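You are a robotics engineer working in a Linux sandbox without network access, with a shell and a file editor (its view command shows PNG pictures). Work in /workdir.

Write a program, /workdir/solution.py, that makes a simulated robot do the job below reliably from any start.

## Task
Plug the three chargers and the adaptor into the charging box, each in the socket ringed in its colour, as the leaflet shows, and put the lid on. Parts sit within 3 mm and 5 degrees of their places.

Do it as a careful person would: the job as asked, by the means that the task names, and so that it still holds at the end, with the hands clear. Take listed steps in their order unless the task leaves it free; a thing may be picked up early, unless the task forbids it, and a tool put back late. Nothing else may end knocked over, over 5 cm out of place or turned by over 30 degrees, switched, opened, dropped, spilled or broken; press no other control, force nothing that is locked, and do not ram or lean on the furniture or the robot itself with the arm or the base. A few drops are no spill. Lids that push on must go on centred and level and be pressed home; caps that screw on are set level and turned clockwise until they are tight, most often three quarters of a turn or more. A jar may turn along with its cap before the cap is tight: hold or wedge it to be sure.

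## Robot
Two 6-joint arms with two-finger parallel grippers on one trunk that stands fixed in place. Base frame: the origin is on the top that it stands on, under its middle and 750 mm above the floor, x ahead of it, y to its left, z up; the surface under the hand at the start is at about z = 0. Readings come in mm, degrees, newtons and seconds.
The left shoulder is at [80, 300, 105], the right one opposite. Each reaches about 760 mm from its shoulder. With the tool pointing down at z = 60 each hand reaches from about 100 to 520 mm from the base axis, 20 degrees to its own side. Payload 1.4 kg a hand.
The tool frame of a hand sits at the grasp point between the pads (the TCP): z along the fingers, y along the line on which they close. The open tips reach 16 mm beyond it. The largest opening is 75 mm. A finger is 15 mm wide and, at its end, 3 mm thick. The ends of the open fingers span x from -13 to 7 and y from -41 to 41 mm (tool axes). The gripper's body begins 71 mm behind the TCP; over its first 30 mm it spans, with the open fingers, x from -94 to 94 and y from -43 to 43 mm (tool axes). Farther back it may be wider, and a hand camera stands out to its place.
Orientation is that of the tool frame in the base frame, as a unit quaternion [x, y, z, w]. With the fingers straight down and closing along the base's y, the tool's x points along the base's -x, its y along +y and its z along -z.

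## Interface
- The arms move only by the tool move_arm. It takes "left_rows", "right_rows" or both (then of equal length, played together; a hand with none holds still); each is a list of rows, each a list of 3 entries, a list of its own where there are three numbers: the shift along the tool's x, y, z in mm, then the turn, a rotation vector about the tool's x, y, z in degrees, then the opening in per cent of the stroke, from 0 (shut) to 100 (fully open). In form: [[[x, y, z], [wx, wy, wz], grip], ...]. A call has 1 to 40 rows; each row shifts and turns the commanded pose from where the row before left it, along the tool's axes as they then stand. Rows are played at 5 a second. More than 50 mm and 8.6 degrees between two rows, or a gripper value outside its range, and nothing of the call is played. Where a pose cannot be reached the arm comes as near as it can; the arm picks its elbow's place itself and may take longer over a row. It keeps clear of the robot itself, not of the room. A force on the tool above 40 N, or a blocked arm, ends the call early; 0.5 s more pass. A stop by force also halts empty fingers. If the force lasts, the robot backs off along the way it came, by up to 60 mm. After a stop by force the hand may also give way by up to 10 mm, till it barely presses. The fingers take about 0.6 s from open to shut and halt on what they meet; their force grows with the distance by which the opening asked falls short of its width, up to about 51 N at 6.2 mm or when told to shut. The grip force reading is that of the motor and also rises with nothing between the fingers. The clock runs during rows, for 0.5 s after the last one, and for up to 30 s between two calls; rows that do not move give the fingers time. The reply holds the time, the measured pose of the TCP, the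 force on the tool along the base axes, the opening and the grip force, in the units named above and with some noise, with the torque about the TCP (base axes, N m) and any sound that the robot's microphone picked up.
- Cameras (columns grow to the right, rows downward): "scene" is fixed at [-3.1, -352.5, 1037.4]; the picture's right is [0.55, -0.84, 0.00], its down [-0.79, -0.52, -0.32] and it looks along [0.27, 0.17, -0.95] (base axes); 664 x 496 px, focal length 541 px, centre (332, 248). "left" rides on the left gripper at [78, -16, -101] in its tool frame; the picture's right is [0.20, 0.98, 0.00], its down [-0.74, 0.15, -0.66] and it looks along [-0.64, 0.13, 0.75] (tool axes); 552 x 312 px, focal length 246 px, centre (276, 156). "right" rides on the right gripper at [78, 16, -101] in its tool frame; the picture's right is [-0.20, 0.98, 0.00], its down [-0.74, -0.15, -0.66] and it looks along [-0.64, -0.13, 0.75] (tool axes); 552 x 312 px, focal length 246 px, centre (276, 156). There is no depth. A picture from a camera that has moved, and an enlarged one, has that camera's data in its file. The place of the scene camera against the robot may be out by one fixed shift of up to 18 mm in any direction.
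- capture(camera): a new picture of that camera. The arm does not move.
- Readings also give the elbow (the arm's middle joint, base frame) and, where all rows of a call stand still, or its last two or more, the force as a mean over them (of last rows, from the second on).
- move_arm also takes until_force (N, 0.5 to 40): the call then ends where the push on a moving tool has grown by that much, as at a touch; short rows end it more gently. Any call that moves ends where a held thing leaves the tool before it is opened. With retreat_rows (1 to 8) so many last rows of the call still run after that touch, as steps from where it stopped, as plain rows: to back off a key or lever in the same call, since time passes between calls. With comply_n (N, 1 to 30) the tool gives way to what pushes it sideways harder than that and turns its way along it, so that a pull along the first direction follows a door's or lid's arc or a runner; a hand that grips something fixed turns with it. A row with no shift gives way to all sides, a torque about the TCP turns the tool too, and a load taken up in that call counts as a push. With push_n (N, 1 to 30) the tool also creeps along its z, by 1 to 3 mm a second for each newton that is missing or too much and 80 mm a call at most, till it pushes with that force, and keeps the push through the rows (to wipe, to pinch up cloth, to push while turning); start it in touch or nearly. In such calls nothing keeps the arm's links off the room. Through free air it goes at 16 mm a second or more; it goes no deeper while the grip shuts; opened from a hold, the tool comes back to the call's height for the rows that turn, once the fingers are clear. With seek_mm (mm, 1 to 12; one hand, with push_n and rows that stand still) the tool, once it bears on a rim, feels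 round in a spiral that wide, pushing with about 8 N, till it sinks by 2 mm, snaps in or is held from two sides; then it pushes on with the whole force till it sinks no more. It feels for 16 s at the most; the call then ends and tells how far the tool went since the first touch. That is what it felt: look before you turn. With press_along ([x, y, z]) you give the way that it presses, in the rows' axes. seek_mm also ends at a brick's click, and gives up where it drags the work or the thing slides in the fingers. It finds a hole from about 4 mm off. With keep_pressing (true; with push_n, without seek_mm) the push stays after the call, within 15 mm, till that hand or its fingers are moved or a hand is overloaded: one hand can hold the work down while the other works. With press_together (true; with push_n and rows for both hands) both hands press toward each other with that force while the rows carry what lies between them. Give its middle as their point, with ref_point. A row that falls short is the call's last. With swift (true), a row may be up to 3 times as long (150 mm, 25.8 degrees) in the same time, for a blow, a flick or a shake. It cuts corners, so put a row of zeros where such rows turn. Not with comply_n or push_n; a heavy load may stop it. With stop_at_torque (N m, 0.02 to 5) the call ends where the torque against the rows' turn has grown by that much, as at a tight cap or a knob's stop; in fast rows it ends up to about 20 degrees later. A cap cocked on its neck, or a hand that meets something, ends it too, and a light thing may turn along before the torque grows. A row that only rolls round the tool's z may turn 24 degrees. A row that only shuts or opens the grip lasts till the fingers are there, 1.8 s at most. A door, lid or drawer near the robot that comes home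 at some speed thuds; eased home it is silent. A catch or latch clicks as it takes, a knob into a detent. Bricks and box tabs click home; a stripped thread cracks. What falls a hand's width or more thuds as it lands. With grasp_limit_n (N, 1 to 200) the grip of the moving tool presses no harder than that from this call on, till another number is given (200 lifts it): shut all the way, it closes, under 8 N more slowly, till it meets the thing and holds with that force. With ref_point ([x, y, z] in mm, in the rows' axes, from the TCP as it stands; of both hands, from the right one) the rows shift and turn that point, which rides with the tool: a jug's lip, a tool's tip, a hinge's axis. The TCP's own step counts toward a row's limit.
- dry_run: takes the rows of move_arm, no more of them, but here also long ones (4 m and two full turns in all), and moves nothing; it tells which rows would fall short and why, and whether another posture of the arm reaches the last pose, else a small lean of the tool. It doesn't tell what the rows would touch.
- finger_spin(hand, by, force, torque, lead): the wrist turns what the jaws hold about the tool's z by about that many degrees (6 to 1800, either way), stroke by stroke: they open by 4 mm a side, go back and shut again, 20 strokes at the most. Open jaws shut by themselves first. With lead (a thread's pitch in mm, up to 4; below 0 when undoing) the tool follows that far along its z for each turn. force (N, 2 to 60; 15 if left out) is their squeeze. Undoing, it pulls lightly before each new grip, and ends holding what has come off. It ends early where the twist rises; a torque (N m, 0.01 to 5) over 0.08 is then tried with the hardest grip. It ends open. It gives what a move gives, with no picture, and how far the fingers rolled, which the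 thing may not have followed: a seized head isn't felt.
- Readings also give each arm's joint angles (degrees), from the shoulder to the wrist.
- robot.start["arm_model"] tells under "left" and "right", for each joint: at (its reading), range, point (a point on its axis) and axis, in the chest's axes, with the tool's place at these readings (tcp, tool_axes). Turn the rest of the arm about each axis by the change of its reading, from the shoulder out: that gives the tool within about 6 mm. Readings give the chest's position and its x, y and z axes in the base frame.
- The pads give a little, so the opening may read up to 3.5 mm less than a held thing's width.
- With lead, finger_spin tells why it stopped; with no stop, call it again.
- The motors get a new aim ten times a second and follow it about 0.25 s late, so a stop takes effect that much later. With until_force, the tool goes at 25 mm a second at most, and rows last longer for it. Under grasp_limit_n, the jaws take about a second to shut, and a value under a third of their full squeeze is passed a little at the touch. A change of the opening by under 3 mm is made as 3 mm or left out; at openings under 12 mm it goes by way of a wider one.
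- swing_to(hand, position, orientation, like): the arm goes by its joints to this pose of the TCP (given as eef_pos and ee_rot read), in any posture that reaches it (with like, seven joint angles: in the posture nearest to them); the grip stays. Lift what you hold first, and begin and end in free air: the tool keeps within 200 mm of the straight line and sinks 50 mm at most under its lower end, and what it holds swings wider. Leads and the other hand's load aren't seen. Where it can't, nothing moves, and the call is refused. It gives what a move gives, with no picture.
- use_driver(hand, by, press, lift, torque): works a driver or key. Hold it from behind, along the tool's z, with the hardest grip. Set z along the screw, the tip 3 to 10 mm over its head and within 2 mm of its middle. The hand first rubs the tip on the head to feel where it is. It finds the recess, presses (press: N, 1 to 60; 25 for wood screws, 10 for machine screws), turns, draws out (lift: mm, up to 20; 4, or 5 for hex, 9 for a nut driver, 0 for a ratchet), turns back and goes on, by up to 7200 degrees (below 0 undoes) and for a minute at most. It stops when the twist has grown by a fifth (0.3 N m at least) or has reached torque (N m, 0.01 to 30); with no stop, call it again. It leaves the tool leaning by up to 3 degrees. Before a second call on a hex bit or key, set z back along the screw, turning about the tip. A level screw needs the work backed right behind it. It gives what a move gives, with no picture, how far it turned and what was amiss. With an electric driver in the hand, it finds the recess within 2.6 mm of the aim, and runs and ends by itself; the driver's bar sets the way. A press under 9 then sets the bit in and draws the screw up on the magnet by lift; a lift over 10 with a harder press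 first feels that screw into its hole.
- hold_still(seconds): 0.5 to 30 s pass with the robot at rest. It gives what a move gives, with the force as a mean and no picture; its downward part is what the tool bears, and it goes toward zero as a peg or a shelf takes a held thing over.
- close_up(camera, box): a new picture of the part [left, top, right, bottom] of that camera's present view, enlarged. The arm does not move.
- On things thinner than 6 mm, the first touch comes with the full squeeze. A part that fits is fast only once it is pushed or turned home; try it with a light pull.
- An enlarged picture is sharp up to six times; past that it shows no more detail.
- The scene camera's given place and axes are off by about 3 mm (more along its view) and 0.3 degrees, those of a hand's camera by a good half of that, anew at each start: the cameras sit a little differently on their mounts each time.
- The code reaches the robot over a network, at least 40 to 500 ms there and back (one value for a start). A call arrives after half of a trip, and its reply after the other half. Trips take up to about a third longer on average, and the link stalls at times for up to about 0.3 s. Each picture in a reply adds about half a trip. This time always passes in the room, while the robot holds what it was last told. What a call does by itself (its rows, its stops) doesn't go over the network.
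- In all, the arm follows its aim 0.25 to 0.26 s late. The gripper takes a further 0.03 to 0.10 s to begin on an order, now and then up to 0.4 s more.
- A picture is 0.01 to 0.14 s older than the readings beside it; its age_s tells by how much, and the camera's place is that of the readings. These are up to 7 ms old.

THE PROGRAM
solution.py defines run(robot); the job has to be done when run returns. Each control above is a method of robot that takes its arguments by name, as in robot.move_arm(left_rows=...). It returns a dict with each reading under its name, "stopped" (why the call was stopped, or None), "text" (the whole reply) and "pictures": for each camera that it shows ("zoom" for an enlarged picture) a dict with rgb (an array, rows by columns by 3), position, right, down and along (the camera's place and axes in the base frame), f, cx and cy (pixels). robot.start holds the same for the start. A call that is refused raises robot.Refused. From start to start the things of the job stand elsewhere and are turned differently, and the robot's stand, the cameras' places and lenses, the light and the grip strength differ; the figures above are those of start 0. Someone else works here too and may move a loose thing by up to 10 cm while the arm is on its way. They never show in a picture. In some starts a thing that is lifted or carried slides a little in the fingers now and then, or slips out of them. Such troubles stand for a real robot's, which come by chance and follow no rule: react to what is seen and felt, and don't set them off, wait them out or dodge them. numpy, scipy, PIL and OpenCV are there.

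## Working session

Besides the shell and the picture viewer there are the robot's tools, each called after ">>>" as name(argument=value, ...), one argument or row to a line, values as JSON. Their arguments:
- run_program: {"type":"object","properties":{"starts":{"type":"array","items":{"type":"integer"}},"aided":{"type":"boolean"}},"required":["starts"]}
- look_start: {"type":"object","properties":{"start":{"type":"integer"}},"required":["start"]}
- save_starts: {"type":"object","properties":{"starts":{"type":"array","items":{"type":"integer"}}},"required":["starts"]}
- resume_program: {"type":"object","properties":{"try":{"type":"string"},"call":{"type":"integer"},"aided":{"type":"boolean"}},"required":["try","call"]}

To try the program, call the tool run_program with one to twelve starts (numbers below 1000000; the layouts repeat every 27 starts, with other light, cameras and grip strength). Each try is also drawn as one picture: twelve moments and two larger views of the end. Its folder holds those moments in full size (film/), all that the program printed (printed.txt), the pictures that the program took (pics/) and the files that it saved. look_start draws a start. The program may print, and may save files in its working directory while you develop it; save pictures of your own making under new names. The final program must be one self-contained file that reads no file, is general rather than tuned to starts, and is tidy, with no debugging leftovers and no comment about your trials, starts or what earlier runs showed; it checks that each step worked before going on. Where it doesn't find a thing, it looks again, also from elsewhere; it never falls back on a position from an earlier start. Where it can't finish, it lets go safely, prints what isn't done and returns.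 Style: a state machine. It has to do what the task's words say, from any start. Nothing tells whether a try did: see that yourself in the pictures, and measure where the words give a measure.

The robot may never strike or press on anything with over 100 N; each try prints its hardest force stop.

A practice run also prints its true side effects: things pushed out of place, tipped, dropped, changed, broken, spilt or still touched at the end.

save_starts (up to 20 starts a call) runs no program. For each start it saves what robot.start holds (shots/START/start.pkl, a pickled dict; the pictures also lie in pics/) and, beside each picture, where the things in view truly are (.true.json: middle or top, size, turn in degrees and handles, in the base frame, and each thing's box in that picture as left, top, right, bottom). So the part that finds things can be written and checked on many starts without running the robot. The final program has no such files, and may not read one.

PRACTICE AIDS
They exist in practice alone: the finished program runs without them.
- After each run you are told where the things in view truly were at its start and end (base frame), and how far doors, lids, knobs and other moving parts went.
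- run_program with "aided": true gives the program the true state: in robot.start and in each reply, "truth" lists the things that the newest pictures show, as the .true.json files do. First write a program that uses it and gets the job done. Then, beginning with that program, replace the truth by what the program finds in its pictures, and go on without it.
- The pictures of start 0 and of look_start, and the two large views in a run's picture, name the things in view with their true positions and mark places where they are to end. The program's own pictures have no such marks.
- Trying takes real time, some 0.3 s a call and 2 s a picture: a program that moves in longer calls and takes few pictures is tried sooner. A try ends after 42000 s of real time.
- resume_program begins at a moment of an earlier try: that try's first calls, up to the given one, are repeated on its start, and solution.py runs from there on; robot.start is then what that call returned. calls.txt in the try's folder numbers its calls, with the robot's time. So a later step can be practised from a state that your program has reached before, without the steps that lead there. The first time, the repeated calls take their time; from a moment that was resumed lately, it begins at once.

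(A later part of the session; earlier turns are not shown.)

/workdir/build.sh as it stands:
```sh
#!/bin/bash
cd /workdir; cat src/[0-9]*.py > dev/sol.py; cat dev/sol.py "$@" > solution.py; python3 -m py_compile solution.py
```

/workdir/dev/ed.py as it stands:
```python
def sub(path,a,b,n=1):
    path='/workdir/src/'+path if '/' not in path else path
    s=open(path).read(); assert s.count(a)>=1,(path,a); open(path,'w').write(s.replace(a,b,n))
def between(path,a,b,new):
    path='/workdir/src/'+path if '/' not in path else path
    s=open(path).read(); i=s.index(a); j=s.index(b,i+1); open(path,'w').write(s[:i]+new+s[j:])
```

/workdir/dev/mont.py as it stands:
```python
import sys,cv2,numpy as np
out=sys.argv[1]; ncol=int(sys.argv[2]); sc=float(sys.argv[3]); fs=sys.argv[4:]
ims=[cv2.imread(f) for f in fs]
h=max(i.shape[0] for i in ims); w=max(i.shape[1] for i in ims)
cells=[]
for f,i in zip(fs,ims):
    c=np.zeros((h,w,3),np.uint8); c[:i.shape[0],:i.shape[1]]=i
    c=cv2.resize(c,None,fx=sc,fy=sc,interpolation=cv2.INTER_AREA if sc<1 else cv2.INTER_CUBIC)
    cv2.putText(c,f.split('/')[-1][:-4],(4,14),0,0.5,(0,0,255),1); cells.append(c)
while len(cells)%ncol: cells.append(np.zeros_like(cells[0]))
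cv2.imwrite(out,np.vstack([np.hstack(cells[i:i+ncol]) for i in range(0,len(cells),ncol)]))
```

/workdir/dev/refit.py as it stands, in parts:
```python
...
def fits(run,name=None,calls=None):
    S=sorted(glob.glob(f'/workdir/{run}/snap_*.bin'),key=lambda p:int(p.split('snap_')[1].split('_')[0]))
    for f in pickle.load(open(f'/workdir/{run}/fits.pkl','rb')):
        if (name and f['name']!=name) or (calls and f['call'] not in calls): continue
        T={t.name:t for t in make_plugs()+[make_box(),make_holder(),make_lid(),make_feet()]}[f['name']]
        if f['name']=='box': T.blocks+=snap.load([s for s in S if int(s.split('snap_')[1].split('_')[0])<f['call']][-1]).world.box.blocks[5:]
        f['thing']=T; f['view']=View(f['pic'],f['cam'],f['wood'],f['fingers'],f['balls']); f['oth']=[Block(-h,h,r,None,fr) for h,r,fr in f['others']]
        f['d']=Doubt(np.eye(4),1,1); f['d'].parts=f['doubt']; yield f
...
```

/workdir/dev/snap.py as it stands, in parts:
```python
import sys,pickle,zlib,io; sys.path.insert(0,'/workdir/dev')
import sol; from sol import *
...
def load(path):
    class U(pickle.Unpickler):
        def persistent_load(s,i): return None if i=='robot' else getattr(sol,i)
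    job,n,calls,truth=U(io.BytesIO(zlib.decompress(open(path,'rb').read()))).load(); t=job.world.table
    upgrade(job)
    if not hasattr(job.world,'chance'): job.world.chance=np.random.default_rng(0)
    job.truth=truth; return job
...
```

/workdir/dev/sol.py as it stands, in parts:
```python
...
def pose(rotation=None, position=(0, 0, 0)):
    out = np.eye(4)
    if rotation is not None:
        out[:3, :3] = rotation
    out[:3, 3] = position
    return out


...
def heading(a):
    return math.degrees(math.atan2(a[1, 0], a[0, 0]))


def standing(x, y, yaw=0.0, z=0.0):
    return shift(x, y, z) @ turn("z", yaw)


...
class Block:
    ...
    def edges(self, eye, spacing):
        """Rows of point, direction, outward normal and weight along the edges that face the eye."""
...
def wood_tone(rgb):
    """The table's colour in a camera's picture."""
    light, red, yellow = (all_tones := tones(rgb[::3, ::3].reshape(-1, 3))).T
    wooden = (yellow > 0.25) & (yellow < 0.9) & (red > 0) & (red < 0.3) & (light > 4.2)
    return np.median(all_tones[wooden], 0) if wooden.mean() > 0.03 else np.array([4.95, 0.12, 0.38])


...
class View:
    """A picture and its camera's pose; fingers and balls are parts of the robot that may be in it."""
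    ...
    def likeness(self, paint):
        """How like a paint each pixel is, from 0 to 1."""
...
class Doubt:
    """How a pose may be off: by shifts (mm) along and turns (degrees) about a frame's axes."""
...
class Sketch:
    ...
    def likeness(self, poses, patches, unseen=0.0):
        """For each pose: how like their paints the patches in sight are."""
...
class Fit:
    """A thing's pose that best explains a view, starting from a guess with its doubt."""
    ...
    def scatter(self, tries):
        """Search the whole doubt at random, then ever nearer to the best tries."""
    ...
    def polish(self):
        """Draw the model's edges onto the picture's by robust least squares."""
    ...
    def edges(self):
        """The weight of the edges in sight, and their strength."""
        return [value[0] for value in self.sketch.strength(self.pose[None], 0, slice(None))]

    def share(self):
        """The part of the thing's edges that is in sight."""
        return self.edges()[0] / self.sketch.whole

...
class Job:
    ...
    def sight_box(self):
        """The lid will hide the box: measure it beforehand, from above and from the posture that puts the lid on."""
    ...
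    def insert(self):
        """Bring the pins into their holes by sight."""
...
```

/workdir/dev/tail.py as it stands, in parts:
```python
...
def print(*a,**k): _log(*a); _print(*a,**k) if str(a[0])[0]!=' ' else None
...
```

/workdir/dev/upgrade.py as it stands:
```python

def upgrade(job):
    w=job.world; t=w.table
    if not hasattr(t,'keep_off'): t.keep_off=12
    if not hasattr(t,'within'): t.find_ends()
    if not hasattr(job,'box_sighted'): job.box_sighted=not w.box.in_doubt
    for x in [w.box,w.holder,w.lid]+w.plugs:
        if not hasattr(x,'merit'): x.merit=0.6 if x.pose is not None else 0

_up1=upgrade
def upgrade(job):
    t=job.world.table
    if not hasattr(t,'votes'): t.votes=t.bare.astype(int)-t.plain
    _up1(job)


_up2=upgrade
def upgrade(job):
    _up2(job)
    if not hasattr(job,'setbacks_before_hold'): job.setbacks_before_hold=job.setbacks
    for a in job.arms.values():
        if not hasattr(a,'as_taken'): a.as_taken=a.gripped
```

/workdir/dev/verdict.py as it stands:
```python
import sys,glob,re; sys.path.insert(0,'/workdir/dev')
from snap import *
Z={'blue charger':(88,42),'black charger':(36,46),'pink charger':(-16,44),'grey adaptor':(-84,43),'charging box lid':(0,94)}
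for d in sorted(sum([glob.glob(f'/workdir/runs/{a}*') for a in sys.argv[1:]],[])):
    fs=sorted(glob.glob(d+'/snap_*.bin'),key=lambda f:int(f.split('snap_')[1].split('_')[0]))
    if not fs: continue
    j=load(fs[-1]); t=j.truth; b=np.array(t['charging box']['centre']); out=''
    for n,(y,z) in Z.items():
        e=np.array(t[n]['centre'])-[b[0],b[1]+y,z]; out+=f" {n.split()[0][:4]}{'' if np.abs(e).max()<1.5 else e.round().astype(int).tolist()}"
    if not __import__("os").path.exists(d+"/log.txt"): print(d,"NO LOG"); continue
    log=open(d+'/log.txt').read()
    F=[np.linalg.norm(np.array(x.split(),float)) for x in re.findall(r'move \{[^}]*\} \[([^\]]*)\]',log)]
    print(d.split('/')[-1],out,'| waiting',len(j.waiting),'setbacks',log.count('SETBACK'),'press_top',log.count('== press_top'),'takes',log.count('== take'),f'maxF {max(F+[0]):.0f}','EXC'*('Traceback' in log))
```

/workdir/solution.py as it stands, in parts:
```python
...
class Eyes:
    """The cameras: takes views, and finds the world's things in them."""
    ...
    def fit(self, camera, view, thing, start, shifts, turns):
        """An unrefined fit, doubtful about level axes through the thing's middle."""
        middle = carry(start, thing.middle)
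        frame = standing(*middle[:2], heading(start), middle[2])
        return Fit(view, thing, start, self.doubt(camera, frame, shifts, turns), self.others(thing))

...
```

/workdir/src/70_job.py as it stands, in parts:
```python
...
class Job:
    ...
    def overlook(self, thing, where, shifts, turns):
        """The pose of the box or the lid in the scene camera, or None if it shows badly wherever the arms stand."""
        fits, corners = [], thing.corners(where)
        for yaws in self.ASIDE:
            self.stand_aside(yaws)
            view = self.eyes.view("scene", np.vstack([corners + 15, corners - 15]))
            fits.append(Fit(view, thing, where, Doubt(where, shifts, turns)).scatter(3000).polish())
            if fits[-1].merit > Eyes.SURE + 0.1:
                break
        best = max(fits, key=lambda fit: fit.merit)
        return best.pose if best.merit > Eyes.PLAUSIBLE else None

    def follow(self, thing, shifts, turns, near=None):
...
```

View /workdir/view/pre088.png

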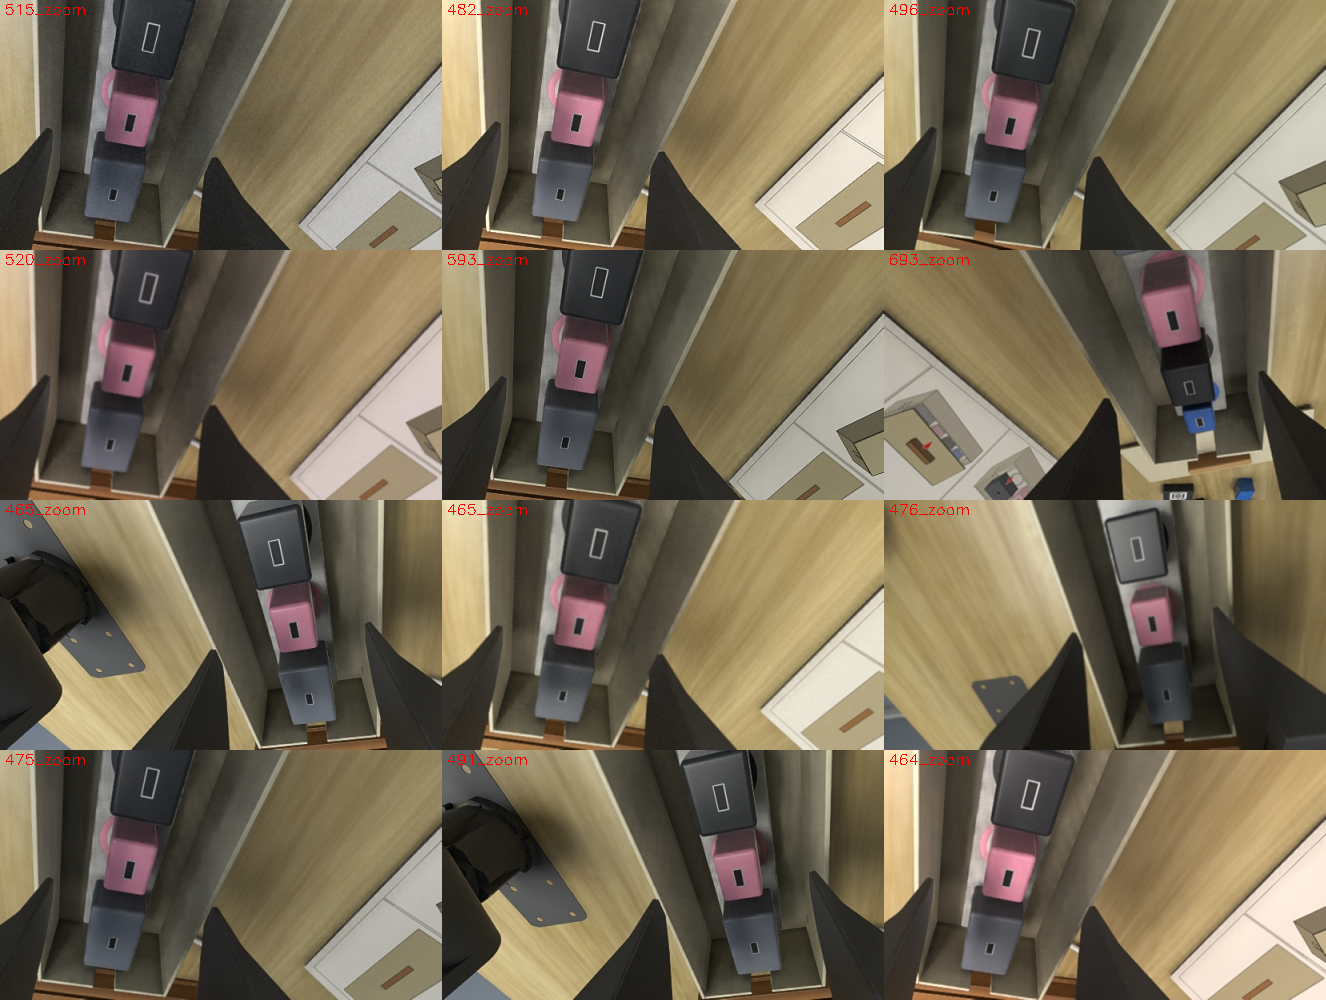

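```bash
cd /workdir; sed -n '/^class Eyes/,/def search/p' src/55_eyes.py | head -110; sed -n '/^class View/,/def project/p' src/50_vision.py; sed -n '/def merit/,/def search/p' src/50_vision.py
```

```text
class Eyes:
    """The cameras: takes views, and finds the world's things in them."""

    SURE, LIKELY, PLAUSIBLE, FAINT = 0.55, 0.46, 0.38, 0.2  # merits of a fit

    def __init__(self, link, world):
        self.link, self.world = link, world
        pictures = link.robot.start["pictures"]
        self.lenses = {name: (picture["f"], (picture["cx"], picture["cy"]), np.array(picture["rgb"].shape[1::-1]))
                       for name, picture in pictures.items()}
        self.woods = {name: wood_tone(picture["rgb"]) for name, picture in pictures.items()}
        scene = pictures["scene"]
        axes = Rotation.from_matrix(np.c_[scene["right"], scene["down"], scene["along"]])
        self.scene_pose = pose(axes.as_matrix(), scene["position"])

    def register(self):
        """Correct the scene camera's place by where it sees the arms' feet."""
        fit = Fit(self.view("scene"), make_feet(), np.eye(4), Doubt(shift(60), 10, 0.3)).scatter(3000).polish()
        if fit.merit > 0.05:
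            self.scene_pose = inverse(fit.pose) @ self.scene_pose

    def camera_pose(self, camera):
        arm = self.world.arms.get(camera)
        return arm.tool() @ arm.mount() if arm else self.scene_pose

    def view(self, camera, around=None, sharpest=3.0):
        """A new view, enlarged round some points to `sharpest` pixels a mm at the most."""
        where, (f, centre, size), box = self.camera_pose(camera), self.lenses[camera], None
        if around is not None:
            local = carry(inverse(where), around)
            pixels = (f * local[:, :2] / np.maximum(local[:, 2:], 20) + centre).clip(0, size)
            part = max((np.ptp(pixels, axis=0) / size).max(), f / abs(local[:, 2].mean()) / sharpest, 0.18)
            if part < 0.85:
                corner = ((pixels.min(0) + pixels.max(0) - part * size) / 2).clip(0, size - part * size)
                box = np.r_[corner, corner + part * size].round().astype(int).tolist()
        fingers, balls = [], []
        for arm in self.world.arms.values():
            centres, radii = arm.balls(arm.joints(), arm.width())
            balls += [(*BASES[arm.side][:2], z, 45) for z in (30, 90)]
            if arm.side == camera:
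                fingers = [carry(arm.tool(), piece) for piece in finger_outlines(arm.width())]
            else:
                balls += np.c_[centres[0], radii + 6][radii > 4].tolist()
        return View(self.link.picture(camera, box), where, self.woods[camera], fingers, balls)

    def doubt(self, camera, frame, shifts, turns):
        """Doubt about a thing in a frame of its own, with that about the camera's pose."""
        doubt = Doubt(frame, shifts, turns)
        if camera not in self.world.arms:
            return doubt.also(frame, (3, 3, 7), 0.4)
        arm = self.world.arms[camera]
        looseness = (10.0, 6.0, 3.5, 2.5, 1.8, 1.4, 1.0)[min(len(arm.sightings), 6)]
        return doubt.also(arm.tool(), 1.3 * looseness, 0.35 * looseness)

    def others(self, thing):
        """The blocks that may hide a thing."""
        blocks = [block for other in self.world.things([thing]) for block in other.solids()
                  if other.merit > self.SURE or not isinstance(other, Plug)]
        for arm in self.world.arms.values():
            if arm.held not in (None, thing):
                blocks += arm.held.solids(arm.tool() @ arm.in_hand)
        return blocks

    def grounded(self, fit):
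        """A fit's pose, slid along the line of sight till the thing rests on what lies under it."""
        thing, where, eye = fit.thing, fit.pose, fit.view.eye
        if isinstance(thing, Plug):
            seen, lowest = carry(where, thing.middle), thing.solids(where)[0].corners()[:, 2].min()
            floors = self.world.floors(thing, seen) | {RAIL_TOP if where[2, 2] > 0.9 else 0.0}
            rise = min((floor - lowest for floor in floors), key=abs)
        elif where[2, 3] > BOX_HEIGHT / 2:
            return where
        else:
            seen, rise = where[:3, 3] + (0, 0, 20), -where[2, 3]
            where = standing(*where[:2, 3], heading(where), where[2, 3])
        return pose(None, (seen - eye) * rise / (seen[2] - eye[2])) @ where

    def fit(self, camera, view, thing, start, shifts, turns):
        """An unrefined fit, doubtful about level axes through the thing's middle."""
        middle = carry(start, thing.middle)
        frame = standing(*middle[:2], heading(start), middle[2])
        return Fit(view, thing, start, self.doubt(camera, frame, shifts, turns), self.others(thing))

    def plug_guesses(self, view, plug, point, faces):
        """Resting poses of a plug whose middle lies on the ray through a point."""
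        ray, holder = point - view.eye, self.world.holder

        def on_ray(height):
            return view.eye + ray * (height - view.eye[2]) / ray[2]

        guesses = []
        for face, floor in itertools.product(faces, self.world.floors(plug, on_ray(50))):
            spot = on_ray(carry(plug.resting(face, 0, 0, 0, floor), plug.middle)[2])
            guesses += [plug.resting(face, *spot[:2], yaw, floor) for yaw in range(0, 360, 15)]
        if self.world.over_box(on_ray(50)):
            guesses += [shift(z=proud) @ self.world.seats(plug)[0] for proud in (0, 5, 10, 15)]
        upright = on_ray(RAIL_TOP + plug.middle[2])
        if holder.pose is None:
            guesses += [plug.resting("bottom", *upright[:2], yaw, RAIL_TOP) for yaw in range(0, 360, 15)]
        elif (np.abs(place := carry(inverse(holder.pose), upright))[:2] < (150, 25)).all():
            guesses += [holder.pose @ plug.resting("bottom", place[0], 0, yaw, RAIL_TOP)
                        for yaw in ((0,) if plug.symmetric else (0, 180))]
        return guesses

    @staticmethod
    def proof(fit):
        """What a plug's fit gains by a whole, sharp shape, or loses where it might be any plain block."""
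        share, sharpness, (count, pins) = fit.share(), fit.edges()[1], fit.pins()
        if count <= 8:
            return min(0.0, share - 0.45) - (0.0 if fit.pose[2, 2] > 0.9 else 0.08)
class View:
    """A picture and its camera's pose; fingers and balls are parts of the robot that may be in it."""

    def __init__(self, picture, camera, wood, fingers=(), balls=()):
        self.rgb = cv2.GaussianBlur(picture["rgb"].astype(np.float32), (0, 0), 0.7)
        self.f, self.centre = picture["f"], np.array([picture["cx"], picture["cy"]]) - 0.5
        self.size = np.array(self.rgb.shape[1::-1])
        self.pose, self.eye, self.fingers, self.maps = camera, camera[:3, 3], fingers, {}
        self.clear = np.ones(self.rgb.shape[:2], np.float32)
        for piece in fingers:
            cv2.fillConvexPoly(self.clear, cv2.convexHull(self.project(piece).round().astype(np.int32)), 0.0)
        for *centre, radius in balls:
            if (depth := self.depth(centre)) > 2 * radius:
                cv2.circle(self.clear, self.project(centre).astype(int).tolist(), int(self.f * radius / depth), 0.0, -1)
        light, red, yellow = (tones(self.rgb[::4, ::4]) - wood).reshape(-1, 3).T
        wooden = (np.abs(red) < 0.06) & (np.abs(yellow) < 0.09)
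        exposure = np.median(light[wooden]).clip(-0.35, 0.35) if wooden.mean() > 0.15 else 0
        self.wood = (wood + (exposure, 0, 0)).astype(np.float32)

    def depth(self, points):
        return (points - self.eye) @ self.pose[:3, 2]

    def project(self, points):
    def merit(self, poses, spread, every=1):
        """How well each pose explains the picture: near 0.8 at best, near 0 by chance."""
        weight, strength = self.strength(poses, spread, slice(None, None, every))
        halo = self.likeness(poses, [self.halo]) * (0.25 if self.view.fingers else 0.5)
        colour = 0.5 * (self.likeness(poses, self.patches, 0.5) - 0.5) - halo
        return (every * weight / self.whole) ** 0.35 * (strength - 0.3 + colour)

    def slopes(self, doubt, start, scores):
        """How the edges' pixels move with the doubt's scores: (edges, 2, scores)."""
        poses = doubt.poses(start, np.vstack([scores, scores + 1e-3 * np.eye(len(scores))]))
        pixels = self.view.project(carry(poses, self.points))
        return np.moveaxis(pixels[1:] - pixels[0], 0, -1) / 1e-3

    def search(self, reach):
```

```bash
cd /workdir; cat > dev/openbox.py <<'EOF'
import sys,glob,json; sys.path.insert(0,'/workdir/dev')
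from snap import *
from PIL import Image
def pic(f):
    d=json.load(open(f[:-4]+'.json')); d['rgb']=np.array(Image.open(f).convert('RGB')); return d
ref=load(sorted(glob.glob('runs/087_start1022/snap_*sight_box.bin'))[-1]); box=ref.world.box
for run,names in (('463',('470','473','477')),('464',('484','488','491')),('462',('504','507','510'))):
    d=f'runs/088_start{run}/pics/'; wood=wood_tone(pic(d+'000_scene.png')['rgb'])
    for n in names:
        p=pic(d+n+'_zoom.png'); cam=pose(Rotation.from_matrix(np.c_[p['right'],p['down'],p['along']]).as_matrix(),p['position'])
        v=View(p,cam,wood); start=standing(270,80,heading(box.pose))
        f=Fit(v,box,start,Doubt(start,(10,10,10),0.6)).scatter(6000).polish(); k=f.sketch
        print(run,n,f'm{f.merit:.2f} sh{f.share():.2f} st{f.edges()[1]:.2f} li{k.likeness(f.pose[None],k.patches,0.5)[0]:.2f} halo{k.likeness(f.pose[None],[k.halo])[0]:.2f}',f.pose[:3,3])
EOF
python3 dev/openbox.py; P=runs/088_start46; python3 dev/mont.py view/ob.png 4 0.5 ${P}3/pics/000_scene.png ${P}3/pics/470_zoom.png ${P}3/pics/473_zoom.png ${P}3/pics/477_zoom.png ${P}4/pics/000_scene.png ${P}4/pics/484_zoom.png ${P}4/pics/488_zoom.png ${P}4/pics/491_zoom.png
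```

```text
463 470 m0.07 sh0.49 st0.37 li0.55 halo0.00 [260.8  81.2  -0. ]
463 473 m-0.02 sh0.49 st0.29 li0.47 halo0.00 [260.9  81.1  -0.2]
463 477 m-0.06 sh0.49 st0.26 li0.45 halo0.00 [259.9  82.    0.9]
464 484 m0.25 sh0.59 st0.74 li0.24 halo0.00 [274.4  74.    1.6]
464 488 m0.16 sh0.59 st0.62 li0.25 halo0.00 [274.5  73.9   1.2]
464 491 m0.26 sh0.59 st0.74 li0.24 halo0.00 [274.4  73.9   1.6]
462 504 m0.48 sh0.55 st0.72 li0.87 halo0.00 [254.9  80.6  -5.2]
462 507 m0.44 sh0.55 st0.67 li0.86 halo0.00 [254.6  80.1  -4.1]
462 510 m0.48 sh0.55 st0.71 li0.88 halo0.00 [254.9  80.6  -5.1]
```

View /workdir/view/ob.png

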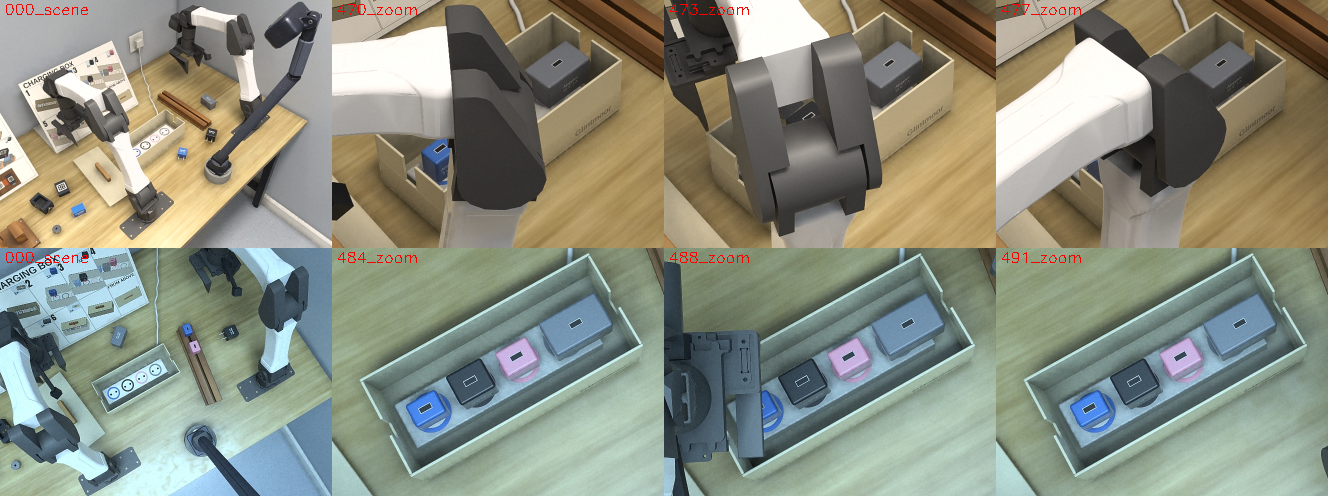

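```bash
cd /workdir; python3 - <<'EOF'
import sys; sys.path.insert(0,'dev')
from ed import *
sub('70_job.py','''            fits.append(Fit(view, thing, where, Doubt(where, shifts, turns)).scatter(3000).polish())
            if fits[-1].merit > Eyes.SURE + 0.1:
                break
        best = max(fits, key=lambda fit: fit.merit)
        return best.pose if best.merit > Eyes.PLAUSIBLE else None
''','''            fit = Fit(view, thing, where, Doubt(where, shifts, turns)).scatter(3000).polish()
            if fit.merit > Eyes.PLAUSIBLE or (fit.share() > 0.3 and fit.edges()[1] > 0.68):
                fits.append(fit)
            if fit.merit > Eyes.SURE + 0.1:
                break
        return max(fits, key=lambda fit: fit.merit).pose if fits else None
''')
EOF
./build.sh dev/tail.py
```

```text
(no output)
```

>>> run_program(
  starts=[464,466],
  aided=true,
)

```text
start 464: the program ran to its end; ended at 1337 s after 727 calls; force stops 0; side effects: none; picture: runs/089_start464/film.png
truly, at the start (base frame, mm): blue charger middle [333.0, -147.0, 35.0], turned 171.0 degrees; black charger middle [259.0, -268.0, 17.0], turned -7.0 degrees; pink charger middle [268.0, -136.0, 37.0], turned 171.0 degrees; grey adaptor middle [440.0, 69.0, 20.0], turned -49.0 degrees; charging box lid middle [293.0, 330.0, 18.0], turned -171.0 degrees; battery cover middle [350.0, 450.0, 8.0], turned -105.0 degrees; charging box cord middle [543.0, -148.0, 21.0]; leaflet middle [594.0, 120.0, 133.0], turned -90.0 degrees; charging box middle [270.0, 80.0, 41.0], turned -90.0 degrees; camera body middle [337.0, 534.0, 18.0], turned -78.0 degrees; charger holder middle [218.0, -128.0, 14.0], turned -99.0 degrees; steel thumb nut middle [225.0, 550.0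, 8.0], turned 90.0 degrees; leaflet middle [559.0, 690.0, 133.0], turned -90.0 degrees
truly, at the end (base frame, mm): charging box lid middle [269.0, 80.0, 94.0], turned 90.0 degrees; camera battery middle [230.0, 460.0, 14.0], turned -15.0 degrees; steel thumb nut middle [225.0, 550.0, 8.0], turned 90.0 degrees; battery cover middle [350.0, 450.0, 8.0], turned -105.0 degrees; camera body middle [337.0, 534.0, 18.0], turned -78.0 degrees; charger holder middle [218.0, -127.0, 14.0], turned -99.0 degrees; charging box cord middle [543.0, -148.0, 21.0]; charging box middle [270.0, 80.0, 41.0], turned -90.0 degrees; leaflet middle [559.0, 690.0, 133.0], turned -90.0 degrees
setback set_down the right arm was stopped in row 32 (right hand): the held thing left the tool; the commanded pose is now the measured one; setback withdraw the black part has slipped out; setback take the grey part is not where it was; setback take the left arm was stopped in row 5 (left hand): the held thing left the tool; the commanded pose is now the measured one; setback withdraw the lid part has slipped out; setback cover the left arm was stopped in row 7 (left hand): the held thing left the tool; the commanded pose is now the measured one; setback withdraw the lid part has slipped out;

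start 466: the program ran to its end; ended at 1210 s after 678 calls; force stops 0; side effects: none; picture: runs/089_start466/film.png
truly, at the start (base frame, mm): blue charger middle [140.0, -28.0, 13.0], turned 34.0 degrees; black charger middle [201.0, -213.0, 17.0], turned 5.0 degrees; pink charger middle [166.0, 163.0, 14.0], turned -25.0 degrees; grey adaptor middle [321.0, -265.0, 20.0], turned 86.0 degrees; charging box lid middle [267.0, 318.0, 18.0], turned -8.0 degrees; battery cover middle [350.0, 450.0, 8.0], turned -105.0 degrees; charger holder middle [320.0, -155.0, 14.0], turned -90.0 degrees; charging box cord middle [543.0, -148.0, 21.0]; leaflet middle [583.0, 110.0, 133.0], turned -90.0 degrees; charging box middle [270.0, 80.0, 41.0], turned -90.0 degrees; camera body middle [337.0, 534.0, 18.0], turned -78.0 degrees; steel thumb nut middle [225.0, 550.0, 8.0], turned 90.0 degrees; leaflet middle [559.0, 690.0, 133.0], turned -90.0 degrees
truly, at the end (base frame, mm): blue charger middle [270.0, 168.0, 42.0], turned -90.0 degrees; charging box lid middle [271.0, 80.0, 94.0], turned -90.0 degrees; camera battery middle [230.0, 460.0, 14.0], turned -15.0 degrees; steel thumb nut middle [225.0, 550.0, 8.0], turned 90.0 degrees; battery cover middle [350.0, 450.0, 8.0], turned -105.0 degrees; camera body middle [337.0, 534.0, 18.0], turned -78.0 degrees; charger holder middle [321.0, -146.0, 14.0], turned -92.0 degrees; charging box cord middle [543.0, -148.0, 21.0]; charging box middle [270.0, 80.0, 41.0], turned -90.0 degrees; leaflet middle [559.0, 690.0, 133.0], turned -90.0 degrees
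setback check_plug the black part is not in its socket; setback set_down the right arm was stopped in row 9 (right hand): the held thing left the tool; the commanded pose is now the measured one; setback withdraw the black part has slipped out; setback take the left arm was stopped in row 5 (left hand): the held thing left the tool; the commanded pose is now the measured one; setback withdraw the lid part has slipped out;
```

```bash
cd /workdir; python3 dev/verdict.py 089; grep -h OVERLOOK runs/089*/log.txt | cut -c1-110; n=$(grep -n "not in its socket" runs/089_start466/log.txt | cut -d: -f1); sed -n "$((n-26)),$((n+22))p" runs/089_start466/log.txt | cut -c1-190
```

```text
089_start464  blue blac pink grey char | waiting 0 setbacks 7 press_top 0 takes 13 maxF 28 
089_start466  blue blac pink grey char | waiting 0 setbacks 5 press_top 0 takes 16 maxF 31 
[559]    OVERLOOK box [ 6.3 -4.4 -0.2]
[619]    OVERLOOK box [ 6.6 -5.2 -0.3]
[678]    OVERLOOK box [ 6.9 -5.2 -0.2]
[725]    OVERLOOK lid seen [-0.1 -0.4 -0.1] true [-1.  0.  0.] err [ 0.9 -0.4 -0.1]
[598]    OVERLOOK box [0.  4.4 0.2]
[635]    OVERLOOK box [1.3 2.3 0.7]
[678]    OVERLOOK lid seen [ 0.8 -0.1 -0.4] true [1. 0. 0.] err [-0.2 -0.1 -0.4]
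[209]   held black m0.51 sh0.63 st0.74 li0.82 ha0.00 pin0/0.00 moved [-0.2 -0.   0.6] [-0.4 -0.1 -0.3] err [ 3.2 -1.4 20.3] true [273.0, 118.0, 63.0] 22
[209]   held black m0.45 sh0.67 st0.66 li0.82 ha0.00 pin0/0.00 moved [ 6.5 -0.3 -2.5] [-0.3 -3.   0.4] err [ 9.4 -1.7 17.1] true [273.0, 118.0, 63.0] 22
[209]   fit box m0.55 sh0.45 st0.83 li0.91 moved [-1.3 -0.7 -0.5] [-0.1  0.2 -0.1] err [ 3.  -1.9  0.9]
[210]    move {} [-1.1  4.1 16.9] [ 1.2 -2.1  0.1] []
[211]    move {} [-2.2  3.8 24.3] [ 1.  -2.5  0.3] []
[212]    move {} [-5.6  4.1 26.5] [ 0.5 -4.   0.6] []
[212]    settle 3 [ 5.3 -1.9 -4.8] [ 0.2 -0.8  0. ]
[213]   held black m0.48 sh0.61 st0.63 li0.98 ha0.00 pin0/0.00 moved [ 0.5 -0.2 -1.2] [ 0.1 -0.  -0.1] err [-0.8 -2.  13.4] true [269.0, 118.0, 61.0] 30
[213]   held black m0.48 sh0.67 st0.61 li0.98 ha0.00 pin7/0.00 moved [-0.3 -0.2 -1.2] [ 0.1  3.6 -0.2] err [-0.9 -2.  13.4] true [269.0, 118.0, 61.0] 30
[213]   fit box m0.52 sh0.42 st0.84 li0.88 moved [-0.8  0.3 -3.7] [0.4 0.5 0.2] err [ 2.2 -1.6 -2.9]
[214]    move {} [-6.   3.6 22.3] [ 3.3 -4.3  0.6] []
[215]    move {} [-3.6  0.9 22. ] [ 4.6 -3.2  1.1] []
[216]    move {} [-3.4 -0.1 18.1] [ 3.1 -3.4  0.8] []
[216]    settle 3 [-1.8  6.5  2. ] [ 1.4  0.4 -0.1]
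[217]    move {'until_force': 10} [-1.   0.7  2.5] [1.2 0.  0.2] ["stopped in row 7 (left hand): the force on the tool changed by as much as was asked; the commanded pose now lies on the row
[218]   held black m0.39 sh0.60 st0.53 li0.98 ha0.00 pin1/0.00 moved [1.2 0.3 1.1] [-0.3 -0.  -0.4] err [-14.9  -0.4   9.9] true [288.0, 109.0, 55.0] 66
[218]   held black m0.48 sh0.63 st0.63 li0.98 ha0.00 pin1/0.00 moved [ 5.2 -0.4 -2.5] [-0.4 -1.1 -0.1] err [-11.1  -1.    6.4] true [288.0, 109.0, 55.0] 66
[218]   fit box m0.53 sh0.33 st0.92 li0.90 moved [2.4 1.4 3.7] [-0.2 -0.4  0.2] err [ 4.6 -0.2  0.9]
[218] == push_home  t=379 real=329
[220]    move {} [-1.2 -0.9 10.9] [ 1.6 -2.1  0.4] []
[221]    move {} [-2.9 -0.1 17.2] [ 2.4 -4.5  0.3] []
[222]    move {} [-3.   1.1 19.2] [-3.1 -3.  -0.2] []
[223]    move {} [-2.   0.4 25.1] [-2.3 -3.9 -0.6] []
[224]    move {} [-1.7 -1.5 30.7] [-1.6 -5.3 -0.3] []
[228] == check_plug  t=396 real=346
[229]   fit black m0.14 sh0.48 st0.49 li0.98 ha0.93 pin0/0.00 moved [ 2.6 -1.4 -3.6] [0.4 0.5 0.4] err [-13.7  -0.5  -7.9]
[229] !! SETBACK the black part is not in its socket
[229] == withdraw  t=396 real=347
[233] == choose  t=402 real=349
[233] == survey  t=402 real=349
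[237]   identify black m-0.02 sh0.62 st0.43 li0.99 ha0.60 pin0/0.00 moved [ 0.2  0.2 -0. ] [-0.   0.1  0.7] err [-248.3  135.8  -32. ]
[238]   identify black m-0.07 sh0.64 st0.44 li0.99 ha0.62 pin0/0.00 moved [-0.1 -0.9  0.6] [ 1.4 -1.2  0.6] err [-248.4 -363.8  -38.2]
[239]   identify black m0.14 sh0.94 st0.54 li0.86 ha0.39 pin38/0.40 moved [-1.4 -0.6  0.9] [-0.1  0.2  1. ] err [ 45.6 422.1 -39. ]
[240]   identify black m-0.03 sh1.00 st0.47 li0.67 ha0.40 pin48/0.40 moved [ 1.3  1.5 -3.6] [-0.2 -0.7  1.1] err [ 50.9 332.2 -26.2]
[241]   identify black m0.34 sh0.55 st0.90 li0.99 ha0.71 pin0/0.00 moved [ 2.8  2.  -3.3] [ 2.9  6.7 -0.3] err [ -7.1   2.  -13. ]
[242]   identify black m0.34 sh0.55 st0.89 li0.99 ha0.70 pin0/0.00 moved [ 2.7  1.6 -3.3] [2.3 6.8 0.7] err [ -6.3   1.9 -15.5]
[246]   identify black m-0.05 sh0.60 st0.47 li0.99 ha0.64 pin0/0.00 moved [ 0.9 -2.5  1.6] [ 2.4 -2.7 -0.7] err [-213.3 -366.5  -22.9]
[247]   identify black m-0.03 sh0.62 st0.43 li0.99 ha0.63 pin0/0.00 moved [ 0.2 -0.1 -0.1] [-0.   0.1  0.7] err [-248.3  135.6  -32. ]
[248]   identify black m-0.14 sh0.92 st0.27 li0.95 ha0.43 pin38/0.28 moved [-0.2 -0.7  0.5] [-0.  -0.1 -2.1] err [-207.7  432.   -34.2]
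[249]   identify black m0.14 sh0.94 st0.50 li0.87 ha0.37 pin38/0.45 moved [-0.4 -0.5  2.4] [-0.1 -0.  -1.7] err [ 48.6 427.4 -48.1]
[250]   identify black m-0.05 sh1.00 st0.44 li0.70 ha0.39 pin48/0.39 moved [ 1.5  2.9 -4.7] [-0.3 -1.2 -0.2] err [ 51.  332.4 -26.5]
[251]   identify black m0.22 sh0.57 st0.84 li0.99 ha0.90 pin0/0.00 moved [ 1.4  2.3 -3.8] [3.3 2.4 0.8] err [-7.9  1.5 -4.6]
[255]   identify black m-0.03 sh0.62 st0.43 li0.99 ha0.62 pin0/0.00 moved [0.2 0.1 0. ] [-0.   0.1  0.7] err [-248.3  135.8  -32. ]
[256]   identify black m0.16 sh0.94 st0.51 li0.87 ha0.37 pin38/0.48 moved [-0.4 -0.4  2.2] [-0.2 -0.  -1.7] err [ 48.6 427.4 -48.3]
[257]   identify black m0.09 sh0.41 st0.57 li0.99 ha0.46 pin0/0.00 moved [-1.4 -1.9 -0.2] [-0.  -0.2  4.8] err [-161.7  342.8  -20.3]
[258]   identify black m-0.02 sh1.00 st0.44 li0.72 ha0.38 pin48/0.39 moved [ 2.   1.8 -5.7] [-0.2 -0.9  1.9] err [ 51.4 332.8 -27.7]
[259]   identify black m0.34 sh0.55 st0.90 li0.99 ha0.71 pin0/0.00 moved [ 3.1  2.1 -4.1] [3.  6.7 1.2] err [ -6.8   1.9 -14.4]
[260]   identify black m0.34 sh0.55 st0.90 li0.99 ha0.71 pin0/0.00 moved [ 2.7  1.6 -3.5] [ 2.3  6.9 -0.5] err [ -6.7   2.  -14.5]
[260] == scout  t=444 real=415
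```

```bash
cd /workdir; n=$(grep -n "not in its socket" runs/089_start466/log.txt | cut -d: -f1); sed -n "$((n-52)),$((n-26))p" runs/089_start466/log.txt | grep -v "fit box" | cut -c1-170; R=runs/089_start466; python3 dev/mont.py view/sl.png 3 0.5 $(ls $R/f*_held_black.jpg | awk -F'/f' '{n=substr($2,1,3)+0; if (n>=185 && n<=218) print}' | tail -6); sed -n '/def held/,/def sign_of_pins/p' src/55_eyes.py
```

```text
[174]    move {'until_force': 6} [ 0.3 -0.1 -0.8] [ 0.2  0.5 -0.1] []
[175]    move {'until_force': 6} [-0.5 -0.1  0.6] [0.4 0.3 0.3] []
[176]    move {'until_force': 8} [ 1.  -1.2  4.3] [-1.8  1.6  0.7] []
[179] == choose  t=316 real=269
[179] == inspect  t=316 real=270
[184]   fit holder m0.58 sh0.52 st0.87 li0.83 moved [-1.8  1.8  2.9] [ 0.1 -0.1  0. ] err [ 1.3 -1.4  2.7]
[185]   identify black m0.71 sh0.69 st0.92 li0.98 ha0.24 pin0/0.00 moved [-0.3 -0.1  0.2] [ 0.1  0.1 -0.1] err [ 1.3 -0.9  1.6]
[185] == choose  t=331 real=281
[186] == take black left w40 tilt -22 q[-58.  51. -42.  65. -14.  28.] t=331 real=283
[189]   fit black m0.65 sh0.69 st0.92 li0.86 ha0.25 pin0/0.00 moved [ 0.1 -2.5  1. ] [-0.3 -0.1 -0.4] err [ 1.3 -3.3  2.6]
[190]    settle 1 [-0.2 -0.8  0.5] [-0.1  0.2  0.1]
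[191]    move {'until_force': 14} [ 1.5 -2.4  1.5] [ 0.1 -0.2  0. ] []
[192]   fit black m0.59 sh0.54 st0.90 li0.94 ha0.32 pin0/0.00 moved [-0.  -0.8  1.2] [-0.  0. -0.] err [ 1.3 -4.1  3.7]
[194]    settle 2 [-0.1  1.  -1.3] [ 0.3 -0.1 -0.1]
[197]   held black m0.61 sh0.77 st0.75 li0.94 ha0.00 pin12/0.25 moved [ 0.5 -0.6 -0.2] [-0.  -0.3  0. ] err [ 1.5 -2.9  3.4] true [307.0, -153.0, 70.0] 0
[197] == bring  t=351 real=295
[198] == insert socket [274. 115.  35.] tilt -23 q[-42.  -4.  33.  46.  12. -42.] t=351 real=297
[200]   held black m0.27 sh0.71 st0.39 li0.94 ha0.00 pin12/0.00 moved [0.5 0.6 0.4] [-0.3 -0.1  0.1] err [-3.1  0.6 30.4] true [275.0, 110.0, 85.0] 25
[200]   held black m0.46 sh0.67 st0.63 li0.92 ha0.00 pin9/0.00 moved [ 7.6  0.2 -4.6] [-0.4 -2.2  0. ] err [ 3.5  0.3 25.3] true [275.0, 110.0, 85.0] 25
[202]    settle 2 [-0.2 -2.2 -1. ] [-0.1  0.1 -0.3]
[204]    settle 2 [-0.1 -1.1 -0.2] [ 0.   0.1 -0.1]
[205]   held black m0.37 sh0.67 st0.54 li0.88 ha0.00 pin8/0.00 moved [-0.6 -0.1 -0.6] [-0.3  0.   0.2] err [ 1.8 -0.8 24.9] true [273.0, 118.0, 63.0] 24
[205]   held black m0.55 sh0.64 st0.71 li0.97 ha0.00 pin0/0.00 moved [ 0.9  0.1 -5.2] [ 0.2 -3.1 -0.3] err [ 2.7 -0.7 20.2] true [273.0, 118.0, 63.0] 24
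[208]    settle 3 [-2.1 -1.5 -4.4] [-0.   0.5  0.4]
[209]   held black m0.51 sh0.63 st0.74 li0.82 ha0.00 pin0/0.00 moved [-0.2 -0.   0.6] [-0.4 -0.1 -0.3] err [ 3.2 -1.4 20.3] true [273.0, 118.0, 63.0] 22
    def held(self, arm, view, shifts, turns):
        """The fit of what an arm holds; the fingers leave it free only in their own plane."""
        doubt = Doubt(arm.tool() @ shift(z=8), (shifts, 0.7, shifts), (0.8, turns, 0.8))
        fit = Fit(view, arm.held, arm.tool() @ arm.gripped, doubt, self.others(arm.held), True)
        return fit.scatter(int(max(900, 300 * shifts))).polish()

    @staticmethod
    def sign_of_pins(fit):
```

View /workdir/view/sl.png

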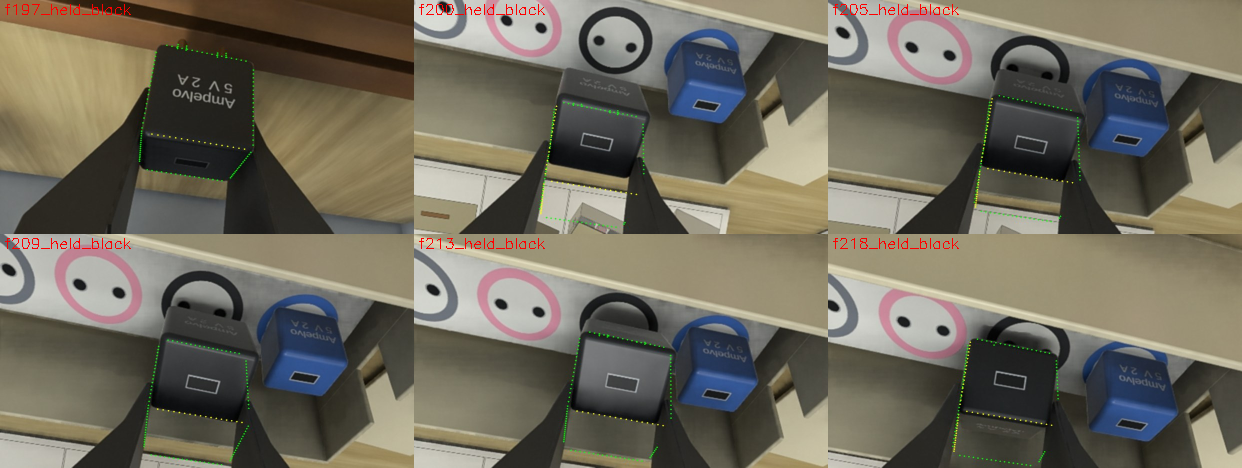

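```bash
cd /workdir; python3 - <<'EOF'
import glob,re,itertools,numpy as np,os
for f in sorted(glob.glob('runs/0[4-8]*/log.txt')):
    rows=[]
    for l in open(f):
        m=re.match(r'\[(\d+)\]\s+held (\w+) m(-?[\d.]+).*moved \[([^\]]*)\].*err \[([^\]]*)\]',l)
        if m and m[2]!='lid': rows.append((int(m[1]),m[2],float(m[3]),np.linalg.norm(np.array(m[5].split(),float))))
    out=[];prev=False
    for c,g in itertools.groupby(rows,lambda r:r[0]):
        g=list(g); best=g[0]
        for r in g[1:]:
            if r[2]>best[2]+0.06: best=r
        bad=best[3]>11
        if bad and not prev or (best is not g[0] and len(g)==2 and best[2]<0.6): out.append(f"{'BAD' if bad else 'ok'}@{c} {best[1]} "+'/'.join(f'{r[2]:.2f}' for r in g)+f' e{best[3]:.0f}')
        prev=bad
    if out: print(f[5:-8],os.path.exists(f[:-7]+'fits.pkl')*'F','; '.join(out)[:230])
EOF
cat dev/slides2.py | head -30
```

```text
041_start27  ok@104 black 0.16/0.43 e11; ok@109 black 0.32/0.45 e7
041_start29  ok@548 grey 0.37/0.50 e2
041_start33  ok@202 black 0.52/0.59 e2
041_start42  ok@87 blue 0.43/0.50 e3
041_start45  ok@456 grey 0.38/0.48 e1
042_start51  ok@320 black 0.32/0.50 e2
042_start63  BAD@149 blue 0.71 e26; BAD@245 black 0.62 e24; BAD@349 pink 0.67 e11; BAD@378 pink 0.71 e15; BAD@446 grey 0.84 e20
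042_start69  ok@442 grey 0.50/0.58 e3
042_start72  ok@343 grey 0.26/0.42 e3; ok@353 grey -0.12/0.43 e3
043_start62  ok@537 black 0.17/0.57 e2
044_start84  ok@256 pink 0.47/0.56 e3
044_start91  ok@214 black 0.31/0.43 e5; ok@268 black 0.47/0.58 e2; ok@401 grey 0.50/0.57 e1
044_start93  ok@405 grey 0.44/0.55 e2
044_start95  BAD@187 blue 0.75 e20; BAD@285 black 0.17/0.70/0.69 e12; BAD@412 pink 0.77 e20; BAD@502 grey 0.70 e24
051_start110  BAD@107 blue 0.70 e12; BAD@163 blue 0.62 e17; ok@231 black 0.30/0.56 e7; BAD@279 black 0.68 e15; BAD@374 pink 0.55/0.58 e15; ok@504 grey 0.11/0.38 e7; BAD@509 grey 0.51/0.54 e13; BAD@537 grey 0.45/0.43 e11
051_start214  BAD@370 grey 0.68 e13
051_start230  BAD@161 blue 0.75 e16; BAD@269 black 0.73 e14; BAD@374 pink 0.65 e13; BAD@446 grey 0.54/0.78 e15
052_start225  ok@507 grey 0.47/0.58 e0
052_start229  BAD@84 blue 0.65 e18
052_start259  ok@270 black 0.49/0.57 e6
052_start269  BAD@80 blue 0.72 e13; BAD@177 black 0.74 e12; BAD@247 pink 0.63 e12; BAD@362 grey 0.57 e12; BAD@421 grey 0.72 e11
052_start36  BAD@125 blue 0.71 e13; BAD@219 black 0.82 e13; BAD@307 pink 0.80 e13; BAD@401 grey 0.75 e11; BAD@429 grey 0.68 e13
053_start218  ok@355 pink 0.33/0.42 e7
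053_start264  ok@200 black 0.40/0.50 e7; ok@388 grey 0.48/0.55 e2
053_start270  ok@380 grey 0.20/0.58 e2
053_start278  ok@63 blue 0.19/0.49 e3
056_start400 F ok@401 grey 0.45/0.52 e2
058_start1 F ok@514 pink 0.38/0.58 e3; ok@733 grey 0.46/0.55 e2
058_start10 F ok@970 pink 0.49/0.59 e2; ok@1212 grey 0.47/0.54 e2
058_start3 F BAD@243 black 0.32/0.41 e29; BAD@248 black 0.42/0.54 e21
059_start17 F ok@555 black 0.45/0.59 e3
075_start446 F BAD@235 black 0.79 e12; ok@325 pink 0.14/0.59 e8
080_start431 F ok@530 grey 0.47/0.58 e3; ok@675 grey 0.39/0.58 e3
080_start434 F ok@476 grey 0.46/0.55 e3
080_start442 F ok@209 black 0.38/0.48 e4
080_start444 F ok@347 grey 0.39/0.48 e2
080_start445 F ok@625 grey 0.49/0.57 e1
087_start1001 F ok@617 grey 0.31/0.49 e10
087_start1013 F ok@387 grey 0.51/0.58 e2
087_start1017 F BAD@115 blue 0.74 e11; BAD@148 blue 0.66 e11; BAD@161 blue 0.62 e12; BAD@231 black 0.65 e11; BAD@263 pink 0.68 e11; BAD@323 pink 0.57 e11; BAD@419 grey 0.56 e11
087_start1024 F ok@461 grey 0.52/0.59 e1
089_start464 F BAD@182 blue 0.54/0.54 e13; ok@343 black 0.44/0.53 e6; BAD@433 grey 0.61 e12
089_start466 F BAD@200 black 0.27/0.46 e26; BAD@205 black 0.37/0.55 e20; BAD@218 black 0.39/0.48 e13
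import sys,glob,pickle; sys.path.insert(0,'dev')
from sol import *
np.set_printoptions(precision=1,suppress=True)
for f in sorted(glob.glob('runs/0[45]*/fits.pkl')+glob.glob('runs/03[89]*/fits.pkl')):
    try: fits=pickle.load(open(f,'rb'))
    except Exception as e: continue
    lines={}
    for l in open(f[:-8]+'log.txt'):
        m=re.match(r'\[(\d+)\]\s+held (\w+) (m\S+ sh\S+ st\S+).* err (\[.*?\])',l)
        if m: lines.setdefault(int(m[1]),[]).append((m[3],m[4]))
    for d in fits:
        if not d['held']: continue
        txt=lines.get(d['call'],[('m0','')]); txt=txt.pop(0) if txt else ('m0','')
        fr=d['doubt'][0][0]; mv=(inverse(fr)@d['pose']@inverse(d['start'])@fr)[:3,3]
        merit=float(txt[0].split()[0][1:])
        if merit>0.2 and mv[2]<0.3*abs(mv[0])-3.5: print(f[5:-9],d['call'],d['name'],mv,*txt)
```

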